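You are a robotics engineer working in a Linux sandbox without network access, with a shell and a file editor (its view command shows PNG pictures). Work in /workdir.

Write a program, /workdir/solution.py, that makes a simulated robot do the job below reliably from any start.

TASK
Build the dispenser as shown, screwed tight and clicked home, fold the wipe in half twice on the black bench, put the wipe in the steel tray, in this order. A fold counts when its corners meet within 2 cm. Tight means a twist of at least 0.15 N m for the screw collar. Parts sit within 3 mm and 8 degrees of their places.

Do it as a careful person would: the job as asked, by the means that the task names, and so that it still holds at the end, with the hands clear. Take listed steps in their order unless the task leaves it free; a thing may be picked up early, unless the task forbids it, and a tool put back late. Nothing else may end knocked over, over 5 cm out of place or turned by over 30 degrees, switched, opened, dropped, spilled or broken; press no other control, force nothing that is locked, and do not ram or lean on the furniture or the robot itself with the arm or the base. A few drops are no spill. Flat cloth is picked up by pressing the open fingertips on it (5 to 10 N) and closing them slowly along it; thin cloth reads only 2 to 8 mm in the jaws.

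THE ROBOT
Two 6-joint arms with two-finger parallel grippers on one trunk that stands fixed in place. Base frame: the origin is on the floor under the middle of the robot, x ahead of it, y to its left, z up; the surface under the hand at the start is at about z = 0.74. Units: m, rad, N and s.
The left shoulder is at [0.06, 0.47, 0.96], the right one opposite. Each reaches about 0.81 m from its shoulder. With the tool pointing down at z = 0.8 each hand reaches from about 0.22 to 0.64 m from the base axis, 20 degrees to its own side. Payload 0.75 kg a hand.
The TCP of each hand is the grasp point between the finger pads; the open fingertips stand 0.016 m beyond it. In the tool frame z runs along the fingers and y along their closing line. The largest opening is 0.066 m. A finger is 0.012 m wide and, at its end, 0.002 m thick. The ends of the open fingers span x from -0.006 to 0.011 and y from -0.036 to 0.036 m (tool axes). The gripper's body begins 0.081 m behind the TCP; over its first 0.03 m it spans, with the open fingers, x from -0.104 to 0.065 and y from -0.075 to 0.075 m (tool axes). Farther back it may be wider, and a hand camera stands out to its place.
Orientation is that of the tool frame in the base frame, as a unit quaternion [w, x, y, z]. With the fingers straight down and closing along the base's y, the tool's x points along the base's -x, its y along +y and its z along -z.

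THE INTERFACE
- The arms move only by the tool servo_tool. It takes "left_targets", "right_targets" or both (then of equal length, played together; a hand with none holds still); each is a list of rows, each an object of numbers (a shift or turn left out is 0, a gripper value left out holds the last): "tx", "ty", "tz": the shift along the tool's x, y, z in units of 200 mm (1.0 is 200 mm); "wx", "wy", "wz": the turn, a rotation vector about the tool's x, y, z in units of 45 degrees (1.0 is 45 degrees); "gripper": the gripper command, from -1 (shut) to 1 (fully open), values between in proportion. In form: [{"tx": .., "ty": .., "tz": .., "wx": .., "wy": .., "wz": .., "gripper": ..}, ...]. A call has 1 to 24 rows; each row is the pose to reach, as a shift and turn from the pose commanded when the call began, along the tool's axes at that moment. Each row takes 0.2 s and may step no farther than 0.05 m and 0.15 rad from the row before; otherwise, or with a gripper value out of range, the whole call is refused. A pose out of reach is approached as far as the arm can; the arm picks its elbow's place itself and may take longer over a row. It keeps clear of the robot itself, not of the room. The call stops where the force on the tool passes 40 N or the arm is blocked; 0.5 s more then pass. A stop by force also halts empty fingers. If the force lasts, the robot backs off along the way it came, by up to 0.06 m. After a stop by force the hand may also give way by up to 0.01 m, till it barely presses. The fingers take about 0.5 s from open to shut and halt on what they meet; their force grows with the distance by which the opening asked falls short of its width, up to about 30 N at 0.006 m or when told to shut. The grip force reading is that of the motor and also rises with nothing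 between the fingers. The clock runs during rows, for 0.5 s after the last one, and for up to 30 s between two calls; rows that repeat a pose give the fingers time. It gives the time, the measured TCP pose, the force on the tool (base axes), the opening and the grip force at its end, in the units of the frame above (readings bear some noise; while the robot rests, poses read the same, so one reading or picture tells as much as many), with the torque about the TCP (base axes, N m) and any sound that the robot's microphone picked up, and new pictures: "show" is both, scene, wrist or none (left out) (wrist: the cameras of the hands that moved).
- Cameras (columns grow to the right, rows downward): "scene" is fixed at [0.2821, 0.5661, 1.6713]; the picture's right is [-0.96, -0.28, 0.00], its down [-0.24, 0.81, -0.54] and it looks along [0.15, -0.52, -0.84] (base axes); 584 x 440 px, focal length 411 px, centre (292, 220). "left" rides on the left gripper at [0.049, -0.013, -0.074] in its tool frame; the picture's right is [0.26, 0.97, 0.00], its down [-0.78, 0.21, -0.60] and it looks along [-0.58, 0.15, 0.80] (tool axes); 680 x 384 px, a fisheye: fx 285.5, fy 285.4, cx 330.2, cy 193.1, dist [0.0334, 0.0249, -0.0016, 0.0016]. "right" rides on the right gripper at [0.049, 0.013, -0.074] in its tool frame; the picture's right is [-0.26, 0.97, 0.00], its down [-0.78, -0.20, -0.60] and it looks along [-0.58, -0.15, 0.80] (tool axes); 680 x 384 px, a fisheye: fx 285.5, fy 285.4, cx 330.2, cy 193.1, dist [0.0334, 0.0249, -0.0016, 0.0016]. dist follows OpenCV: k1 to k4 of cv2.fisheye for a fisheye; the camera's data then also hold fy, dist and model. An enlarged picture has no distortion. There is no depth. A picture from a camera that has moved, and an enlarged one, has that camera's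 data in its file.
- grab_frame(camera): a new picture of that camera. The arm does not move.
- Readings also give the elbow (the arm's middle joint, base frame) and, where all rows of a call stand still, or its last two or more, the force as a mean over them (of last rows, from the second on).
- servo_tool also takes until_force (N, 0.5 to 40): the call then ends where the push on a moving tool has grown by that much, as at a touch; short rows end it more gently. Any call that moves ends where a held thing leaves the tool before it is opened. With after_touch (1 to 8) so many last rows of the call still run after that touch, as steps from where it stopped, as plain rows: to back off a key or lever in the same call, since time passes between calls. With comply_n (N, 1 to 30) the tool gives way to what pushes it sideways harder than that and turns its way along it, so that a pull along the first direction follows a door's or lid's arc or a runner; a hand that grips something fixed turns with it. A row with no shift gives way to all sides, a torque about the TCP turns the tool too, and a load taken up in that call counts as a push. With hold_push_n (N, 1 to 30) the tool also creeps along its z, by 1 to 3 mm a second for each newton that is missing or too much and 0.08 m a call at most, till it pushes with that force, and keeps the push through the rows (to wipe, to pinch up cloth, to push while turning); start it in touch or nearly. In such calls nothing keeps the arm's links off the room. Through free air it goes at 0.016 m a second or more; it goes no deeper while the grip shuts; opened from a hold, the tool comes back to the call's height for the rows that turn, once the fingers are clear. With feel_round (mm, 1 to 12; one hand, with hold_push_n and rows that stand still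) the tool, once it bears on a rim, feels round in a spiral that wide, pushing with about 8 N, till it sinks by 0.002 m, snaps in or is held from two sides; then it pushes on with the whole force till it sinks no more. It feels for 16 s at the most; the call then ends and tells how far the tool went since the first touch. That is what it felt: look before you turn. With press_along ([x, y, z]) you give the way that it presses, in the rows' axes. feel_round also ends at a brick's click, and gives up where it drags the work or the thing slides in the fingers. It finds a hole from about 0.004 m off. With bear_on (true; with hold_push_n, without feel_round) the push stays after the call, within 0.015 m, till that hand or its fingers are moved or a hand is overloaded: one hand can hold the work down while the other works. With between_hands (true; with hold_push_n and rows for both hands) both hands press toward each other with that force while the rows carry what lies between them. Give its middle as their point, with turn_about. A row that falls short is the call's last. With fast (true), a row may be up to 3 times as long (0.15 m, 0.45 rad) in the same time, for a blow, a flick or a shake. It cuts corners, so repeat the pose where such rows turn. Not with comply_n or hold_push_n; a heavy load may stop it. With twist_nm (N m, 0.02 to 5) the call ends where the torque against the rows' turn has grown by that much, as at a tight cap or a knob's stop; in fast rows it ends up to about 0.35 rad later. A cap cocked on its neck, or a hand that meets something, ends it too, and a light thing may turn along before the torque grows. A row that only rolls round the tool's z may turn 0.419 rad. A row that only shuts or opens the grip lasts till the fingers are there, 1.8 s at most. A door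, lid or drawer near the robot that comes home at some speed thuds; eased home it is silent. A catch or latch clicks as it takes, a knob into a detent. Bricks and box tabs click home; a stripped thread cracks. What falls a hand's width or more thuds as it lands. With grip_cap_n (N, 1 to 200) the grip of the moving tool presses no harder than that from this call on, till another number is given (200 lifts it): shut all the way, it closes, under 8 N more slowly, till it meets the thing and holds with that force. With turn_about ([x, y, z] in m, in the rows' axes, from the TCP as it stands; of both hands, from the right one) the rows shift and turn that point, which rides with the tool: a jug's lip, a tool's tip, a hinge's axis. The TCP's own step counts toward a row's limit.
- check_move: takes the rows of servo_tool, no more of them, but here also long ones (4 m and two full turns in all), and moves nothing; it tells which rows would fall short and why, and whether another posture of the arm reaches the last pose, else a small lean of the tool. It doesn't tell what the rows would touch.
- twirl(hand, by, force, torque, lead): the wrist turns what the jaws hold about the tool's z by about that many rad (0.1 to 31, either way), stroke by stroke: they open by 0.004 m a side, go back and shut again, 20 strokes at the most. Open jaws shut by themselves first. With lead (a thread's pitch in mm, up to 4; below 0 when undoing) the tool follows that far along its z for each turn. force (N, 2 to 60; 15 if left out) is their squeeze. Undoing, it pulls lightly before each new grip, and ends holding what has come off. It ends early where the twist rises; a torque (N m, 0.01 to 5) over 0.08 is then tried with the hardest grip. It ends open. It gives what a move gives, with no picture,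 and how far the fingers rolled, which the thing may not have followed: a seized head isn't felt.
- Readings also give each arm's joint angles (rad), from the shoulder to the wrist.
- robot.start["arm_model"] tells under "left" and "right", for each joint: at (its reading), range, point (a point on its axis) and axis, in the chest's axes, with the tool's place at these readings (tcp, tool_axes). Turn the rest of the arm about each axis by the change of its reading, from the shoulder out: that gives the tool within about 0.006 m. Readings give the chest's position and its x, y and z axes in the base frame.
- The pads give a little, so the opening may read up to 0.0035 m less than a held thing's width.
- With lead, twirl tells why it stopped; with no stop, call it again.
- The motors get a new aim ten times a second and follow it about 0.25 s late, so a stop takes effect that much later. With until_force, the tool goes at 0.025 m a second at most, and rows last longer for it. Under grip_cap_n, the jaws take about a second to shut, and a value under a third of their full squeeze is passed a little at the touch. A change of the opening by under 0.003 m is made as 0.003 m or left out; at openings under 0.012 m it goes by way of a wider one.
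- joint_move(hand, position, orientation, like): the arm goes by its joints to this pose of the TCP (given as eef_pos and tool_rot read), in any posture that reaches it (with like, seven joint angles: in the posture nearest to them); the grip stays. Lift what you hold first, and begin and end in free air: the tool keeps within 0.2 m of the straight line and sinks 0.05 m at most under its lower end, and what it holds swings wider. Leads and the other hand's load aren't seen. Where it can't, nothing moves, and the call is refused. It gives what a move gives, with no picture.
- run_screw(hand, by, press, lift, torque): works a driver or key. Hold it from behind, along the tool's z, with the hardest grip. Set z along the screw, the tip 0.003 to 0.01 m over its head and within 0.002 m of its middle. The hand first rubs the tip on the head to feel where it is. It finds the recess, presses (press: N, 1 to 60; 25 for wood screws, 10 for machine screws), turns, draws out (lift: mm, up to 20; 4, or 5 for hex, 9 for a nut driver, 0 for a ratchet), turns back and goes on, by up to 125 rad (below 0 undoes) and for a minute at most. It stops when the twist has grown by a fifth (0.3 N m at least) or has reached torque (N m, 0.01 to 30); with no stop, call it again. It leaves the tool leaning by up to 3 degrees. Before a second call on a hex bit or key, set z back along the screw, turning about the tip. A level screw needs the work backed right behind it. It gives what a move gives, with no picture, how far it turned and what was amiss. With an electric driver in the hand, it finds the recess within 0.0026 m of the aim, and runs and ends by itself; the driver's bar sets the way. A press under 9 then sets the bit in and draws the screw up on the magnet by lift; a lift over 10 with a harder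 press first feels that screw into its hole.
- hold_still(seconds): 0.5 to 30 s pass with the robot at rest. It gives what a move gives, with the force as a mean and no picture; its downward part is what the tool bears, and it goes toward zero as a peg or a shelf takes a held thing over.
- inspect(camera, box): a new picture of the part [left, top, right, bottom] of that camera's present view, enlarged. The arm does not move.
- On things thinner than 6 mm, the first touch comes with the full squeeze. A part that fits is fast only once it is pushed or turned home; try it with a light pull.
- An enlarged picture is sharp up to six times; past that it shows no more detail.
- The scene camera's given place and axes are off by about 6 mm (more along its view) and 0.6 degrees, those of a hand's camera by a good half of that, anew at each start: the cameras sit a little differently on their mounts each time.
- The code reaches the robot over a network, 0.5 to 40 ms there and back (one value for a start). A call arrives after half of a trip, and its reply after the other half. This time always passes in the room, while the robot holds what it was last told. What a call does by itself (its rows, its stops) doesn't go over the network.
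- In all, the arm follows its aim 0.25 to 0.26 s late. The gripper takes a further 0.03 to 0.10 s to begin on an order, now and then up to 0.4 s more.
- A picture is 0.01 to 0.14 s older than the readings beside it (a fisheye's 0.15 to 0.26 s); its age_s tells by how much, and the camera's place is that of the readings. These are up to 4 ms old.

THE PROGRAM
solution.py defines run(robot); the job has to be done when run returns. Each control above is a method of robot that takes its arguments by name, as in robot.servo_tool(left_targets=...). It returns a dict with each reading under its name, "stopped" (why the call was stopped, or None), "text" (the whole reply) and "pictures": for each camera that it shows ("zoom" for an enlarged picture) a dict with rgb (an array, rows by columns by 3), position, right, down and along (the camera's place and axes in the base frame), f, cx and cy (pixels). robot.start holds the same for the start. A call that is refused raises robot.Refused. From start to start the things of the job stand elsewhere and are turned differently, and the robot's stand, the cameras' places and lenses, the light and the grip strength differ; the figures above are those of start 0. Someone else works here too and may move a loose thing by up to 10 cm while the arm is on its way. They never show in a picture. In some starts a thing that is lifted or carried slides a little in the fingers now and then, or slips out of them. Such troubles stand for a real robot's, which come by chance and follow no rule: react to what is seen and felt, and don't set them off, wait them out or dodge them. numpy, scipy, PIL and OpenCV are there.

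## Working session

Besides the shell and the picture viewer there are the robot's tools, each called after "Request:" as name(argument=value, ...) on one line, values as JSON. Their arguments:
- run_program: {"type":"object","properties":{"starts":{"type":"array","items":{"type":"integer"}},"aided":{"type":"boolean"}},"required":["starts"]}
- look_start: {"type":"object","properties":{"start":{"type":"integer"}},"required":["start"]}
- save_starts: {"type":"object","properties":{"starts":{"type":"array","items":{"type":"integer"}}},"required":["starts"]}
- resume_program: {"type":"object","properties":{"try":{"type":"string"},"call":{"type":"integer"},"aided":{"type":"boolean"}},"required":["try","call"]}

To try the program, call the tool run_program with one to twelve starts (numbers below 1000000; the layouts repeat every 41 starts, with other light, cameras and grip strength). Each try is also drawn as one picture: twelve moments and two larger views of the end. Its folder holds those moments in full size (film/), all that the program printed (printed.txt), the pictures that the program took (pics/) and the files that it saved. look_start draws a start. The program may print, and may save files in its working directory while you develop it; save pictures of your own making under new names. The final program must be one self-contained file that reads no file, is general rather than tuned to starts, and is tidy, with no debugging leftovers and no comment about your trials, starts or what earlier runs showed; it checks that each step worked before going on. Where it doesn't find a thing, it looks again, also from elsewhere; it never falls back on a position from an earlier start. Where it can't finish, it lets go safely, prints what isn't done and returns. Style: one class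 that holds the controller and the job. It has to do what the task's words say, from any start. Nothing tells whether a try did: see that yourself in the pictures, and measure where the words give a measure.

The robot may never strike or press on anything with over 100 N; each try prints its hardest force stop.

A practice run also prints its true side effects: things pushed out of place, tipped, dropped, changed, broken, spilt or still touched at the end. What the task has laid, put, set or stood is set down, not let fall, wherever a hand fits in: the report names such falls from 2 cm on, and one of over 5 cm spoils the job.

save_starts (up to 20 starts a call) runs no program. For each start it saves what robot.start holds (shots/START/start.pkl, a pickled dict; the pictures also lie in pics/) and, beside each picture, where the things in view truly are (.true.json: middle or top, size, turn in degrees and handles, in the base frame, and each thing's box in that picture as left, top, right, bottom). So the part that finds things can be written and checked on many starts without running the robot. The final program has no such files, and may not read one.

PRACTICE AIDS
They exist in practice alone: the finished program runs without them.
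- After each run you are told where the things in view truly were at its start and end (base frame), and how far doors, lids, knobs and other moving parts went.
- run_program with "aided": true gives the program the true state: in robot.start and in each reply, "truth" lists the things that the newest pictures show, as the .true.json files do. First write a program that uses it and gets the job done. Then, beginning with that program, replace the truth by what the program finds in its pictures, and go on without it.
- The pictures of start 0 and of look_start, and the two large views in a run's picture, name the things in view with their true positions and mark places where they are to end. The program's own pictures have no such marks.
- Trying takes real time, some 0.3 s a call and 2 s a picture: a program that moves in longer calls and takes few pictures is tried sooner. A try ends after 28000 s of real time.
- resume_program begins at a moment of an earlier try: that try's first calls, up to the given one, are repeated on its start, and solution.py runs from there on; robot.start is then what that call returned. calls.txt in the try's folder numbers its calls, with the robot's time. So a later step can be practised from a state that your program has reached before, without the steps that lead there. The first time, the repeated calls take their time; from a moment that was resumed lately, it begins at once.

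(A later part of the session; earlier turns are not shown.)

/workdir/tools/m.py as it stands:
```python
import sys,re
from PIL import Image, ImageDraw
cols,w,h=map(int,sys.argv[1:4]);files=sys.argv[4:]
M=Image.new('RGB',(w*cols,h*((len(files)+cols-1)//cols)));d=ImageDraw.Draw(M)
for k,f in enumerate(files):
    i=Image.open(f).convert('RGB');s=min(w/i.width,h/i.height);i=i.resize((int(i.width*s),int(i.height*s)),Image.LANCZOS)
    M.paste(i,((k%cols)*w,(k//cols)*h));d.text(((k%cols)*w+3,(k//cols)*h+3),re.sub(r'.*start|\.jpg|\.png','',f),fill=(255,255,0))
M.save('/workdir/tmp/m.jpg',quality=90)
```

View /workdir/tmp/m.jpg

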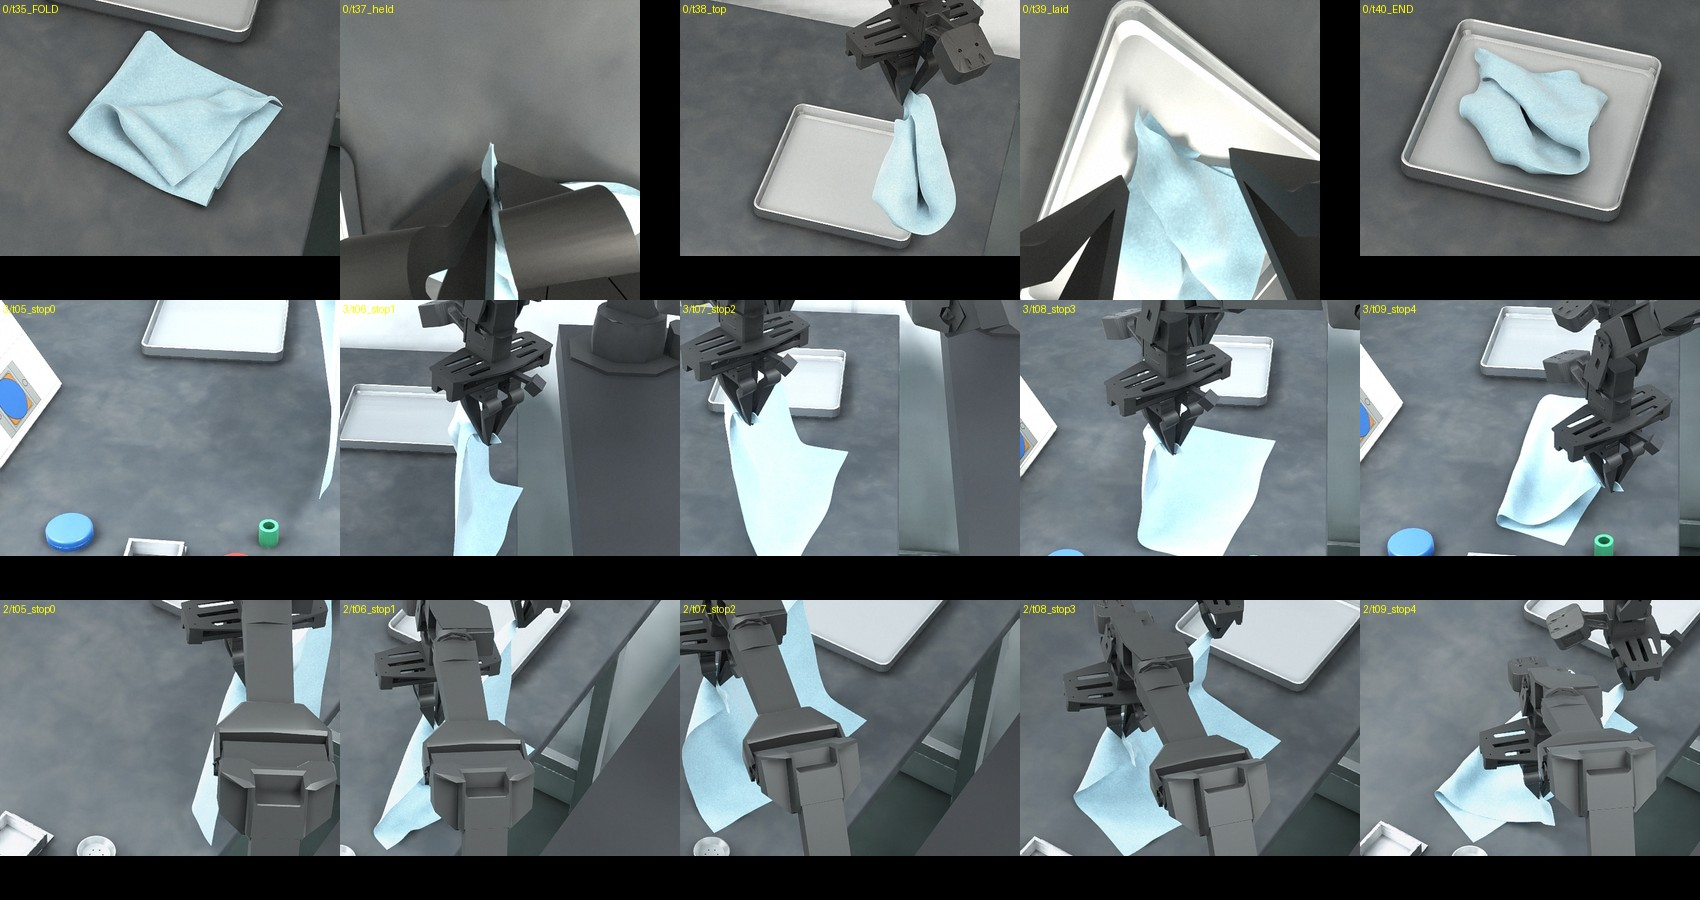

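```bash
cd /workdir; for s in 3 4 5 7 9 10 15 18; do echo $s $(grep VARIANT runs/021_start$s/log.txt | cut -d' ' -f4-5) $(grep -E 'TIPS (shut|down)' runs/021_start$s/log.txt | sed -n 3,4p | sed 's/.*WIDTH//'); done; python tools/m.py 8 220 220 $(for s in 4 5 7 15 18 3; do ls runs/021_start$s/t{29,32,30,33}_*.jpg; done) $(for s in 0 3 5 9 18 7 10 4; do ls runs/021_start$s/t{15,16}_*.jpg; done)
```

```text
3 0 0 1.8 6.8 1.8 6.5
4 1 1 1.8 1.5 1.5 1.5
5 0.5000 0 2.8 2.2 1.7 2.2
7 0.5000 1 2.3 1.5 2.3 1.5
9 1 1 8.4 3.0 2.3 1.5
10 0 0 1.4 1.7 1.4 1.7
15 0 1 2.8 0.0000 2.8 0.0000
18 0 1 1.7 1.7 1.7 1.3
```

View /workdir/tmp/m.jpg

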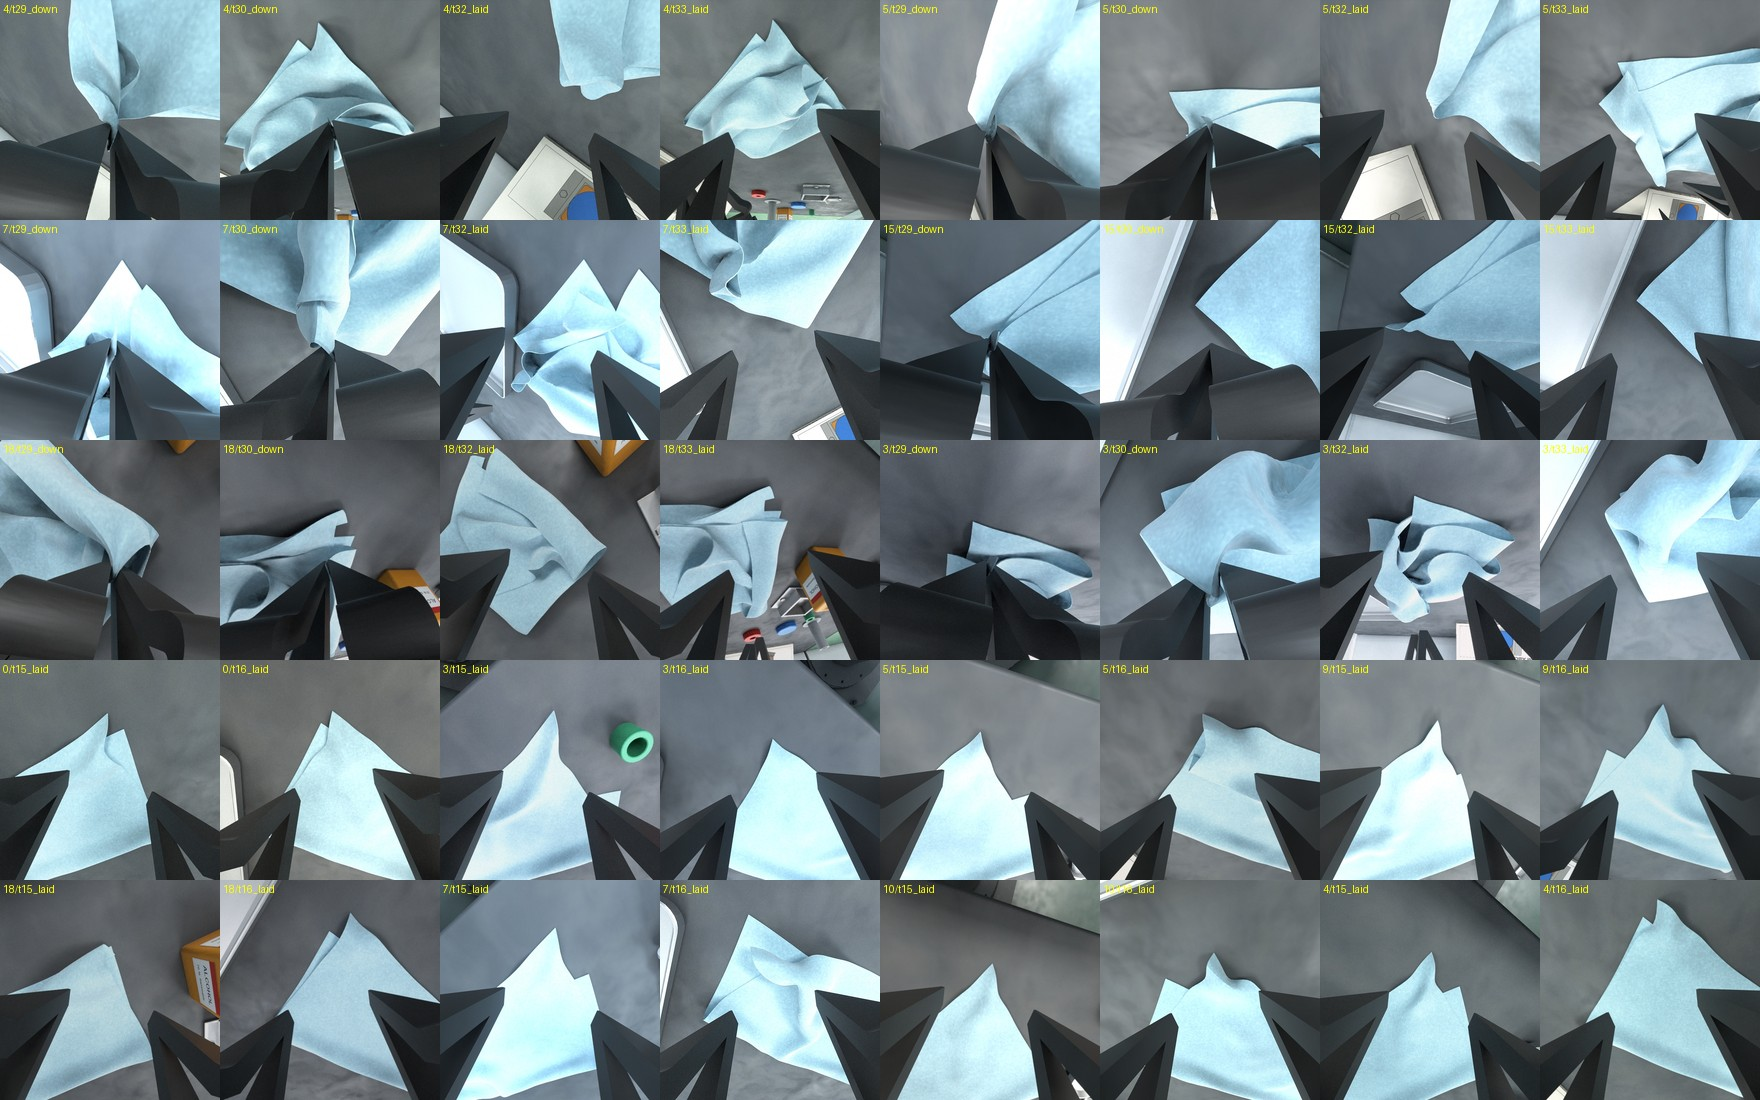

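```bash
cd /workdir; ls; ls src dev tools; wc -l src/*.py dev/*.py
```

```text
dev
pics
runs
shots
solution.py
src
start0
tmp
tools
dev:
asm1.py
cloth1.py
cloth2.py
cloth3.py
cloth4.py
cloth_util.py
fine1.py
fine2.py
grip1.py
peck1.py
survey0.py
util.py

src:
00_head.py
05_shapes.py
06_parts.py
10_class.py
20_arm.py
30_vision.py
40_survey.py
50_plan.py
60_build.py
70_wipe.py

tools:
ba.py
build.py
cl.py
core.py
ed.py
kin.py
lay.py
lg.sh
m.py
models.py
mont.py
off.py
   103 src/00_head.py
    72 src/05_shapes.py
    87 src/06_parts.py
    34 src/10_class.py
   224 src/20_arm.py
   223 src/30_vision.py
   199 src/40_survey.py
   106 src/50_plan.py
   466 src/60_build.py
   302 src/70_wipe.py
     6 dev/asm1.py
    53 dev/cloth1.py
    45 dev/cloth2.py
    54 dev/cloth3.py
    18 dev/cloth4.py
    34 dev/cloth_util.py
    15 dev/fine1.py
    15 dev/fine2.py
    27 dev/grip1.py
    19 dev/peck1.py
    15 dev/survey0.py
    55 dev/util.py
  2172 total
```

```bash
cd /workdir; cat src/00_head.py src/06_parts.py src/10_class.py src/20_arm.py
```

```text
"""Build the alcohol dispenser, fold the wipe twice and lay it in the steel tray.

Poses are 4 x 4 matrices in the base frame; units are m, rad and N.
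"""
from types import SimpleNamespace as Record

import cv2
import numpy as np
from scipy import ndimage
from scipy.spatial import ConvexHull, cKDTree
from scipy.spatial.transform import Rotation

X, Y, Z = np.eye(3)
BENCH = 0.74                # height of the bench top
FINGERTIP = 0.016           # how far the fingertips stand beyond the TCP
OPENING = 0.066             # largest opening of the jaws
PARTS_AREA = (0.50, 0.27), (0.31, 0.37)     # middle and half sizes of where things are looked for
WIPE_AREA = (0.48, -0.08), (0.20, 0.28)
TRAY_AREA = (0.48, -0.38), (0.20, 0.24)
LEAFLET_AREA = (0.82, 0.15), (0.16, 0.30)
STATIONS = {    # where the hands look from: x, y, z, yaw, lean and the azimuth of the lean
    'left': [(0.36, 0.24, 0.98, 0.0, 0.2, 3.1), (0.42, 0.12, 0.97, 0.9, 0.3, -1.6), (0.52, 0.32, 0.96, 1.3, 0.35, -0.3),
             (0.55, 0.46, 0.97, 0.1, 0.2, 3.1), (0.34, 0.50, 0.97, -0.4, 0.35, 2.8), (0.33, 0.35, 0.96, -1.6, 0.25, 1.6),
             (0.56, 0.33, 0.95, -2.1, 0.35, 0.3), (0.47, 0.13, 0.98, -0.6, 0.1, -0.6), (0.44, 0.38, 0.98, 0.0, 0.1, 3.1)],
    'right': [(0.42, -0.35, 0.98, -0.9, 0.2, 2.2), (0.42, -0.42, 0.98, 0.6, 0.25, -2.2),
              (0.52, -0.22, 0.97, 1.7, 0.3, -0.5), (0.36, -0.12, 1.0, 1.2, 0.25, -2.4),
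              (0.40, -0.06, 1.0, 0.0, 0.15, 2.5), (0.50, -0.05, 0.96, -1.2, 0.35, 1.2)]}
ROW_KEYS = ('tx', 'ty', 'tz', 'wx', 'wy', 'wz')


def unit(v):
    v = np.asarray(v, float)
    return v / np.maximum(np.linalg.norm(v, axis=-1, keepdims=True), 1e-12)


def norm(v):
    return np.linalg.norm(v, axis=-1)


def wrap(angle, period=2 * np.pi):
    return (angle + period / 2) % period - period / 2


def heading(angle):
    return np.array([np.cos(angle), np.sin(angle), 0.0])


def azimuth(v):
    return np.arctan2(v[1], v[0])


def turn(vector):
    """Rotation matrix of a rotation vector."""
    return cv2.Rodrigues(np.asarray(vector, float))[0]


def turn_vector(matrix):
    return Rotation.from_matrix(matrix).as_rotvec()


def angle_between(A, B):
    return np.arccos(np.clip((np.sum(A[:3, :3] * B[:3, :3]) - 1) / 2, -1, 1))


def pose(position=(0, 0, 0), rotation=np.eye(3)):
    T = np.eye(4)
    T[:3, :3], T[:3, 3] = rotation, position
    return T


def inverse(T):
    return pose(-T[:3, :3].T @ T[:3, 3], T[:3, :3].T)


def apply(T, points):
    return np.asarray(points) @ T[:3, :3].T + T[:3, 3]


def shifted(T, shift):
    return pose(T[:3, 3] + shift, T[:3, :3])


def turned(T, vector, centre=None):
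    """The pose turned by a rotation vector (base axes) about a point, by default its own origin."""
    centre = T[:3, 3] if centre is None else centre
    R = turn(vector)
    return pose(centre + R @ (T[:3, 3] - centre), R @ T[:3, :3])


def offset(A, B, point=(0, 0, 0)):
    """How far a point that rides with a pose shifts, and how far the pose turns, from A to B."""
    return np.r_[apply(B, point) - apply(A, point), turn_vector(B[:3, :3] @ A[:3, :3].T)]


def swing(a, b):
    """Shortest rotation vector that takes direction a to direction b."""
    axis = np.cross(a, b)
    return unit(axis) * np.arctan2(norm(axis), np.dot(a, b))


def downward(yaw, lean=0.0, toward=0.0):
    """Tool axes with the fingers down, turned by yaw, the fingers then leant toward an azimuth."""
    return turn(np.cross(heading(toward), Z) * lean) @ turn(Z * yaw) @ np.diag([-1.0, 1.0, -1.0])
def square(z, half):
    return ring(z, 0, (half, half), count=4)


def labels(half_width, distance, heights):
    """Outlines of the bands of a label on each of four walls."""
    return [np.array([[distance, -half_width, low], [distance, half_width, low], [distance, half_width, high],
                      [distance, -half_width, high]]) / 1000 @ turn(Z * wall * np.pi / 2).T
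            for wall in range(4) for low, high in zip(heights, heights[1:])]


FORMS = {
    'bottle': shape([np.vstack([lathe((0, 1.9), (2, 3.85), (67.3, 3.85), (69.3, 2.35), half=(22.2, 22.2)),
                                ring(72, 15.1)]), lathe((72, 15.1), (85, 15.2), (85.9, 14.7))],
                    [ring(85.9, 9)] + labels(20.1, 26.15, (27.6, 53.3, 59.8)), middle=43, hue=(34, 14), sides=4,
                    marks=[(square(62, 27), 1)], blur=4),
    'pump': shape([lathe((-72.4, 2.8), (-30.2, 2.8)), lathe((-30.2, 2.8), (-24.1, 7.6), (0, 7.6)),
                   lathe((0, 14.5), (2.1, 14.5)), lathe((2.1, 6.2), (33.2, 6.2), (33.7, 5.7)),
                   lathe((33.7, 3.2), (40, 3.2), (40.5, 2.7))], middle=-16, sides=1,
                  rest=pose(Z * 0.0143, turn(Y * np.radians(80.9))),
                  marks=[(ring(7, 0, (21, 2.8), (-50, 0), 4), 1), (ring(13, 0, (13, 7.6), (-14, 0), 4), 1),
                         (ring(13, 0, (2, 14), (1, 0), 4), 1), (ring(18, 0, (16, 4), (20, 0), 4), 1)]),
    'stem': shape([lathe((33.7, 3.2), (39.3, 3.2), (40.5, 2))], [ring(40.5, 2), ring(39.3, 3.2), ring(33.7, 5.45)],
                  middle=36),
    'collar': shape([lathe((0, 20.9), (10.8, 20.9), (13.1, 20.6), (13.8, 20.3))], [ring(13.7, 20.4), ring(13.8, 7.35)],
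                    middle=7, hue=(0, 16), marks=[(ring(10, 21), 1)], blur=3),
    'sleeve': shape([lathe((0, 10.5), (0.6, 11.15), (24.5, 11.15), (25.1, 10.55))],
                    [ring(25.1, 10.55), ring(25.1, 7.4), ring(24.5, 6.8)], [ring(0.6, 6.8)], mouth=(0.0245, 0.0065),
                    middle=12.5, hue=(152, 25), marks=[(ring(16, 12), 1)], blur=3),
    'dish': shape([lathe((0, 7), (8.5, 22.8), (20, 23.55))],
                  [ring(20, 23.55), ring(20, 22.2)], [ring(13.5, 17)], mouth=(0.02, 0.0217), middle=14,
                  marks=[(ring(20, 23.5), 1)]),
    'cover': shape([lathe((0, 27.2), (12.2, 27.2), (13.95, 26.45), (14.7, 24.7))], middle=7.5, hue=(214, 20),
                   marks=[(ring(10, 27.5), 1)], blur=3),
    'nest': shape([block((-32, 32), (-46.2, 46.2), (0, 1.6)), block((-32.1, 32.1), (-32.1, 32.1), (1.6, 21.5))],
                  [square(21.5, 32.1), square(21.5, 28)], middle=15, sides=2,
                  marks=[(square(21.5, 32), 1), (ring(1.6, 0, (32, 46), count=4), 1)]),
    'stand': shape([lathe((0, 28), (4.8, 28)), lathe((4.8, 14), (78.9, 14))],
                   [ring(4.8, 28), ring(78.9, 14), ring(78.9, 9.1)], middle=40,
                   marks=[(ring(4.8, 28), 1), (ring(78.9, 14), 1), (ring(78.9, 9.1), -1)]),
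    'tray': shape([lathe((0, 6), (22, 10), half=(100, 100))], [ring(22, 10, (100, 100))], middle=11, sides=4,
                  marks=[(ring(22, 10, (100, 100)), 1)], blur=4),
    'leaflet': shape([np.vstack([block((-96, 96), (-210, 210), (0,)), block((-2, 2), (-210, 210), (265,))])],
                     middle=100, sides=2, marks=[(ring(0, 0, (96, 210), count=4), 1)], blur=5),
    'wipe': shape([block((-152, 152), (-152, 152), (0, 1))], hue=(195, 30), sides=4, marks=[(square(1, 152), 1)],
                  blur=12),
    'corner': shape([], [np.array([[0, 0, 1], [22, 0, 1], [0, 0, 1], [0, 22, 1]]) / 1000], middle=1, sides=1,
                    marks=[(np.array([[0, 0, 1], [30, 0, 1], [0, 30, 1]]) / 1000, 1.6)], blur=1.5),
}

# The hand in its tool frame; the finger is the one on the side of +y, with the jaws shut.
FINGER = [np.vstack([block((-1, 9), (0, 2), (16,)), block((-27, 20), (6, 25), (-50,))]),
          block((-28, 28), (6, 27), (-78, -47))]
PALM = [block((-22, 22), (-78, 78), (-108, -75)), block((15, 66), (-26, 26), (-97, -68)),
        block((-117, -20), (-27, 27), (-142, -94)), block((-42, 42), (-42, 42), (-250, -85))]
PAD = np.array([0.0035, 0, 0.012])       # middle of the gripping ends of the fingers
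HUB = np.array([0, 0, 0.012])            # the point between them that stays put when the wrist rolls
TIP = np.array([0.004, 0, FINGERTIP])    # middle of the fingertips
FINGER_FACES, PALM_FACES = [faces(body) for body in FINGER], [faces(body) for body in PALM]
FINGER_SKIN, PALM_SKIN = [np.vstack([surface_points(body, 0.014) for body in bodies]) for bodies in (FINGER, PALM)]
ROBOT_STAND = surface_points(block((120, 185), (-620, 620), (740, 835)), 0.02)

# Where a part may be gripped: height on its axis and width there. It is fitted with the first of these grips.
GRIPS = {'bottle': [(0.078, 0.029)], 'pump': [(0.019, 0.012), (-0.014, 0.0145), (-0.040, 0.005)],
         'collar': [(0.007, 0.040)], 'sleeve': [(0.014, 0.021)], 'dish': [(0.014, 0.046)], 'cover': [(0.007, 0.053)]}

# The dispenser from the bottom up. A part is aimed at onto, to within play, and ends seat above that one's origin. So
# far above the seat it clears the work (clear) and may catch on an edge (rim). A push fit is pressed at its floor.
STEPS = {
    'bottle': Record(onto='nest', play=0.003, seat=0.004, clear=0.0175, rim=0.0175, floor=None),
    'pump': Record(onto='bottle', play=0.006, seat=0.086, clear=0.0725, rim=0.0725, floor=None),
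    'collar': Record(onto='stem', play=0.0018, seat=-0.003, clear=0.0435, rim=0.025, floor=None),
    'sleeve': Record(onto='stem', play=0.0016, seat=0.005, clear=0.0355, rim=0.0287, floor=None),
    'dish': Record(onto='stem', play=0.0015, seat=0.0337, clear=0.0068, rim=0.0068, floor=0.0135),
    'cover': Record(onto='dish', play=0.002, seat=0.0137, clear=0.0063, rim=0.0063, floor=0.0147),
}
AWKWARD = 5.0                   # a part whose grasp costs more than this is first moved to a better spot
LEAD = 0.003 / (2 * np.pi)      # how far the collar sinks for each radian
COLLAR_HOME = -0.009            # its height over the pump's origin when it is right down
NEST_SETBACK = 0.207            # how far behind the bench's front edge the nest is bolted down
LEANS = np.arange(-9, 10) * 0.1 # the leans of the fingers that are considered for the wipe
SIDE = 0.303                    # of the open wipe
HALVED = np.array([[0, 1, 0], [0, -1, 0], [1, -1, 0], [1, 1, 0]]) * [0.145, SIDE / 2, 0]
LAYING = [(-0.1, 0.22), (-0.035, 0.135), (0.085, 0.018)]
LANDING = 0.024
BITE = 0.022                    # how far from its point a corner of the wipe is pinched



# What may be wrong with an arm's readings, as standard deviations: joint zeros, place of the shoulder,
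# place and turn of the camera on the hand.
ARM_ERRORS = np.array([0.012, 0.008, 0.008, 0.05, 0.04, 0.055] + [0.007] * 3 + [0.004] * 3 + [0.006] * 3)
STIFFNESS = np.array([43, 265, 227, 10, 37, 10.4])     # of the joints, N m per rad


class Unfinished(Exception):
    """A step of the job can't be done."""


class Mishap(Exception):
    """Something has gone wrong that another attempt may put right."""


class DispenserJob:
    """The controller and the job."""

    def __init__(self, robot):
        self.robot = robot
        self.left, self.right = self.arms = [self.describe_arm(name) for name in ('left', 'right')]
        self.places = {}        # where each thing that isn't in a hand stands
        self.sightings = []     # what the cameras have seen of these places
        self.missing = {}       # where things that have gone astray were last
        self.built = []         # the parts that are in their places
        self.ground = None      # outline of the part of the bench where they stood
        self.sounds = ''        # what the microphone has picked up during the present step

    @staticmethod
    def given_pose(picture):
        axes = np.array([picture['right'], picture['down'], picture['along']]).T
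        return pose(picture['position'], Rotation.from_matrix(axes).as_matrix())

    # ------------------------------------------------------------------ kinematics

    def describe_arm(self, name):
        """Geometry, friction estimate and calibration of one arm."""
        start = self.robot.start
        model = start['arm_model'][name]
        used = [0, 1, 3, 4, 5, 6]
        at = np.array(model['at'])[used]
        axes = np.array(model['axis'])[used]
        _, shoulder, elbow, _, wrist, _ = np.array(model['point'])[used]
        upper, fore, hand = elbow - shoulder, wrist - elbow, np.array(model['tcp']) - wrist
        arm = Record(
            name=name, shoulder=shoulder + start['chest position'], lengths=norm([upper, fore, hand]),
            crook=np.arctan2(upper[:2] @ unit((wrist - shoulder)[:2]), upper[2]) - at[1],
            signs=np.sign([axes[0, 2], 1, 1, axes[3] @ fore, 1, axes[5] @ hand]),
            limits=np.array(model['range'])[used],
            sag=np.array([0, -0.009, -0.004, 0, 0, 0]),                     # middle of each joint's dead band
            play=np.array([0.0065, 0.012, 0.009, 0.003, 0.0025, 0.0055]),   # half of its width
            unsure=False,                                                   # the robot has changed its own aim
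            errors=np.zeros(len(ARM_ERRORS)), held=None, rested=True,
            balance=self.white_balance(start['pictures'][name]['rgb']))
        self.note_readings(arm, start)
        arm.command = arm.q + arm.sag
        arm.mount = inverse(self.forward(arm, arm.q)) @ self.given_pose(start['pictures'][name])
        arm.lens = self.make_view(arm, start['pictures'][name])
        return arm

    @staticmethod
    def forward(arm, q):
        """Tool pose at these joint angles."""
        upper, fore, hand = arm.lengths
        a, b = q[1] + arm.crook, q[1] + q[2]
        waist = turn(Z * q[0])
        R = waist @ turn(Y * b) @ turn(Z * q[3]) @ turn(Y * q[4]) @ turn(Z * q[5])
        wrist = waist @ [upper * np.sin(a) + fore * np.sin(b), 0, upper * np.cos(a) + fore * np.cos(b)]
        return pose(arm.shoulder + wrist + hand * R[:, 2], R)

    @staticmethod
    def backward(arm, T):
        """Joint angles (elbow up, wrist bent down) for a tool pose; the arm is stretched if it is too far."""
        upper, fore, hand = arm.lengths
        wrist = T[:3, 3] - hand * T[:3, 2] - arm.shoulder
        reach = min(norm(wrist), upper + fore - 1e-6)
        zenith = np.arctan2(norm(wrist[:2]), wrist[2])
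        a = zenith - np.arccos((upper ** 2 + reach ** 2 - fore ** 2) / (2 * upper * reach))
        b = zenith + np.arccos((fore ** 2 + reach ** 2 - upper ** 2) / (2 * fore * reach))
        W = (turn(Z * azimuth(wrist)) @ turn(Y * b)).T @ T[:3, :3]
        return np.array([azimuth(wrist), a - arm.crook, b - a + arm.crook, np.arctan2(W[1, 2], W[0, 2]),
                         np.arccos(np.clip(W[2, 2], -1, 1)), np.arctan2(W[2, 1], -W[2, 0])])

    def tool(self, arm, q=None, errors=None):
        """Where the tool truly is at these (or the present) joint readings."""
        q = arm.q if q is None else q
        errors = arm.errors if errors is None else errors
        return shifted(self.forward(arm, q + errors[:6]), errors[6:9])

    def joints(self, arm, T):
        """The joint readings at which the tool truly has this pose."""
        return self.backward(arm, shifted(T, -arm.errors[6:9])) - arm.errors[:6]

    def strain(self, arm, T):
        """How awkward a pose is for the arm: 0 is easy, 1 or more is not to be used."""
        q = self.joints(arm, T)
        bend = q[2] - arm.crook
        room = np.minimum(q - arm.limits[:, 0], arm.limits[:, 1] - q)
        room[2] = 1.0
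        return max(0.0, (0.85 - bend) / 0.4, (bend - 2.2) / 0.35, (0.7 - q[4]) / 0.52, (0.4 - room.min()) / 0.33)

    # ------------------------------------------------------------------ motion

    def note_readings(self, arm, reply):
        w, x, y, z = reply[arm.name + '_tool_rot']
        arm.q = self.backward(arm, pose(reply[arm.name + '_eef_pos'], Rotation.from_quat([x, y, z, w]).as_matrix()))
        arm.posture = list(reply[arm.name + '_joint angles'])
        arm.width = reply[arm.name + '_grip_width']
        arm.force = np.array(reply.get(arm.name + '_mean force', reply[arm.name + '_contact_force']))
        arm.torque = np.array(reply[arm.name + '_ft_torque'])

    def call(self, control, **arguments):
        """Use one of the robot's controls and note what it reads afterwards."""
        reply = getattr(self.robot, control)(**arguments)
        self.sounds += str(reply.get('heard') or '')
        for arm in self.arms:
            self.note_readings(arm, reply)
        return reply

    def drive(self, moves, free=True, relax=False, steady=False, **options):
        """Play joint paths of equal length, given as (arm, joint rows, openings or None).

        Each joint is aimed past its target by its dead band; with steady, the way of the whole path counts for
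        that. In free air what is left over teaches the band. With relax the aim ends in the middle of the band,
        where the joint doesn't creep.
        """
        plans, pushes = [], []
        for arm, path, openings in moves:
            way = np.vstack([arm.q, path])
            index, span = np.arange(1, len(way)), len(way) if steady else 2
            ahead = way[np.minimum(index + span, len(path))] - way[np.maximum(index - span - 1, 0)]
            push = np.clip(ahead / 0.0015, -1, 1) ** 3
            aims = way[1:] + arm.sag + arm.play * push
            plans.append((arm, np.vstack([aims, aims[-1], way[-1] + arm.sag]) if relax else aims, openings))
            pushes.append(push[-1])
        reply = self.play(plans, **options)
        for (arm, path, _), push in zip(moves, pushes):
            if free and not arm.unsure:
                miss = np.clip(path[-1] - arm.q, -0.015, 0.015) * (np.abs(push) > 0.9)
                arm.sag += miss * [0.4, 0.4, 0.4, 0.3, 0.2, 0.3]
                arm.play = np.clip(arm.play + 0.08 * miss * push, 0.001, 0.02)
        return reply

    def play(self, plans, **options):
        """Send the motors these aims, given as (arm, joint rows, openings or None), leading in to the first."""
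        jumps = [offset(self.forward(arm, arm.command), self.forward(arm, aims[0])) for arm, aims, _ in plans]
        lead = np.linspace(0, 1, int(max(max(norm(j[:3]) / 0.04, norm(j[3:]) / 0.13) for j in jumps)) + 2)[1:-1, None]
        plans = [(arm, np.vstack([arm.command + lead * (aims[0] - arm.command), aims]), openings)
                 for arm, aims, openings in plans]
        for first in range(0, len(plans[0][1]), 24):
            targets = {}
            for arm, aims, openings in plans:
                origin = inverse(self.forward(arm, arm.command))
                rows = targets[arm.name + '_targets'] = []
                for i, aim in enumerate(aims[first:first + 24], first):
                    step = origin @ self.forward(arm, aim)
                    values = np.r_[step[:3, 3] / 0.2, turn_vector(step[:3, :3]) / (np.pi / 4)]
                    rows.append(dict(zip(ROW_KEYS, values.tolist())))
                    if openings is not None:
                        rows[-1]['gripper'] = self.grip_value(np.take(openings, i, mode='clip'))
            reply = self.call('servo_tool', **targets, **options)
            for arm, aims, _ in plans:
                arm.command, arm.rested = aims[first:first + 24][-1].copy(), False
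                if reply['stopped'] or 'hold_push_n' in options or 'out of reach' in reply['text']:
                    arm.command, arm.unsure = arm.q + arm.sag, True
            if reply['stopped']:
                break
        for arm, _, _ in plans:
            self.check_grip(arm, reply)
        return reply

    @staticmethod
    def grip_value(opening):
        return float(np.clip(2 * opening / OPENING - 1, -1, 1))

    def anchor(self, arm):
        """In free air, give the motors an aim that is known again."""
        if arm.unsure:
            aim = arm.q + arm.sag
            T = self.forward(arm, aim)
            x, y, z, w = Rotation.from_matrix(T[:3, :3]).as_quat().tolist()
            self.call('joint_move', hand=arm.name, position=T[:3, 3].tolist(), orientation=[w, x, y, z], like=arm.posture)
            self.note('anchor', aim - arm.sag - arm.q)  # dev
            arm.command, arm.unsure, arm.rested = aim, False, False

    def line(self, arm, goal, start=None, speed=0.034, rows=None):
        """Joint rows along the straight line to a pose, easing off at the end; speed is the longest step."""
        start = self.tool(arm) if start is None else start
        first, last = self.joints(arm, start), self.joints(arm, goal)

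        def between(s):
            return pose(start[:3, 3] + s * (goal - start)[:3, 3], self.tool(arm, first + s * (last - first))[:3, :3])

        shares = np.linspace(0, 1, 13)
        poses = [between(s) for s in shares]
        effort = np.cumsum([0] + [max(norm((b - a)[:3, 3]) / speed, angle_between(a, b) / 0.105, 1e-6)
                                  for a, b in zip(poses, poses[1:])])
        steps = self.eased(rows or effort[-1]) * effort[-1]
        return np.array([self.joints(arm, between(s)) for s in np.interp(steps, effort, shares)])

    @staticmethod
    def eased(length):
        """Fractions of a way that is so many full steps long, with short first and last steps."""
        steps = np.r_[0.6, np.ones(max(0, int(np.ceil(length - 1.4)))), 0.6, 0.2]
        return np.cumsum(steps) / steps.sum()

    def move(self, arm, goal, opening=None, speed=0.034, **options):
        return self.drive([(arm, self.line(arm, goal, speed=speed), opening)], **options)

    def nudge(self, arm, point, shift):
        """Shift a point of the tool a little by three joints alone; friction keeps the others just where they are."""
        here, joints = self.tool(arm), np.eye(6)[[1, 3, 4]]
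        effect = np.array([offset(here, self.tool(arm, arm.q + 1e-3 * joint), point)[:3] for joint in joints]) * 1e3
        change = np.linalg.solve(effect @ effect.T + 4e-4 * np.eye(3), effect @ shift) @ joints
        shares = np.linspace(0, 1, int(norm(shift) / 0.003) + 2)[1:]
        return self.drive([(arm, arm.q + np.outer(shares, change), None)], free=False, relax=True, steady=True)

    @staticmethod
    def slant(arm, point):
        """The way that a point goes, for each unit of depth, when the shoulder alone lowers it."""
        lever = point - arm.shoulder
        return heading(azimuth(lever)) * lever[2] / norm(lever[:2]) - Z

    def settle(self, arm, goal, point, tolerance):
        """Bring a point of the tool, which is near its place, right there."""
        slant = self.slant(arm, apply(goal, point))
        for _ in range(7):
            miss = offset(self.tool(arm), goal, point)[:3]
            aside = miss + slant * miss[2]
            self.note('settle', aside[:2], miss[2] * 1000)  # dev
            if norm(aside) < tolerance and abs(miss[2]) < 0.0018:
                break
            if norm(aside) < 0.0035:
                self.nudge(arm, point, miss if abs(miss[2]) > 0.0012 else aside)
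            else:
                self.move(arm, goal, speed=0.015, relax=True)

    def jaws(self, arm, opening, **options):
        """Open or shut the jaws where the hand stands."""
        rows = [{'gripper': self.grip_value(opening)}] * 2
        return self.call('servo_tool', **{arm.name + '_targets': rows}, **options)

    def loading(self, arm, point, force=0.0, twist=0.0):
        """How far to aim each joint ahead for a point of the tool to bear straight down and to twist clockwise."""
        here = self.tool(arm)
        effect = np.array([offset(here, self.tool(arm, arm.q - nudge), point) for nudge in 1e-4 * np.eye(6)]) * 1e4
        return (force * effect[:, 2] + twist * effect[:, 5]) / STIFFNESS

    def press(self, arm, point, force, twist=0.0):
        """Load what the tool touches or holds."""
        shares = np.r_[np.linspace(0, 1, int(force / 3) + 2)[1:], 1]
        path = arm.q + np.outer(shares, self.loading(arm, point, force, twist))
        return self.drive([(arm, path, None)], free=False, steady=True)

    def ease(self, arm):
        """Let the arm stand without pushing."""
        return self.drive([(arm, [arm.q], None)], free=False)
```

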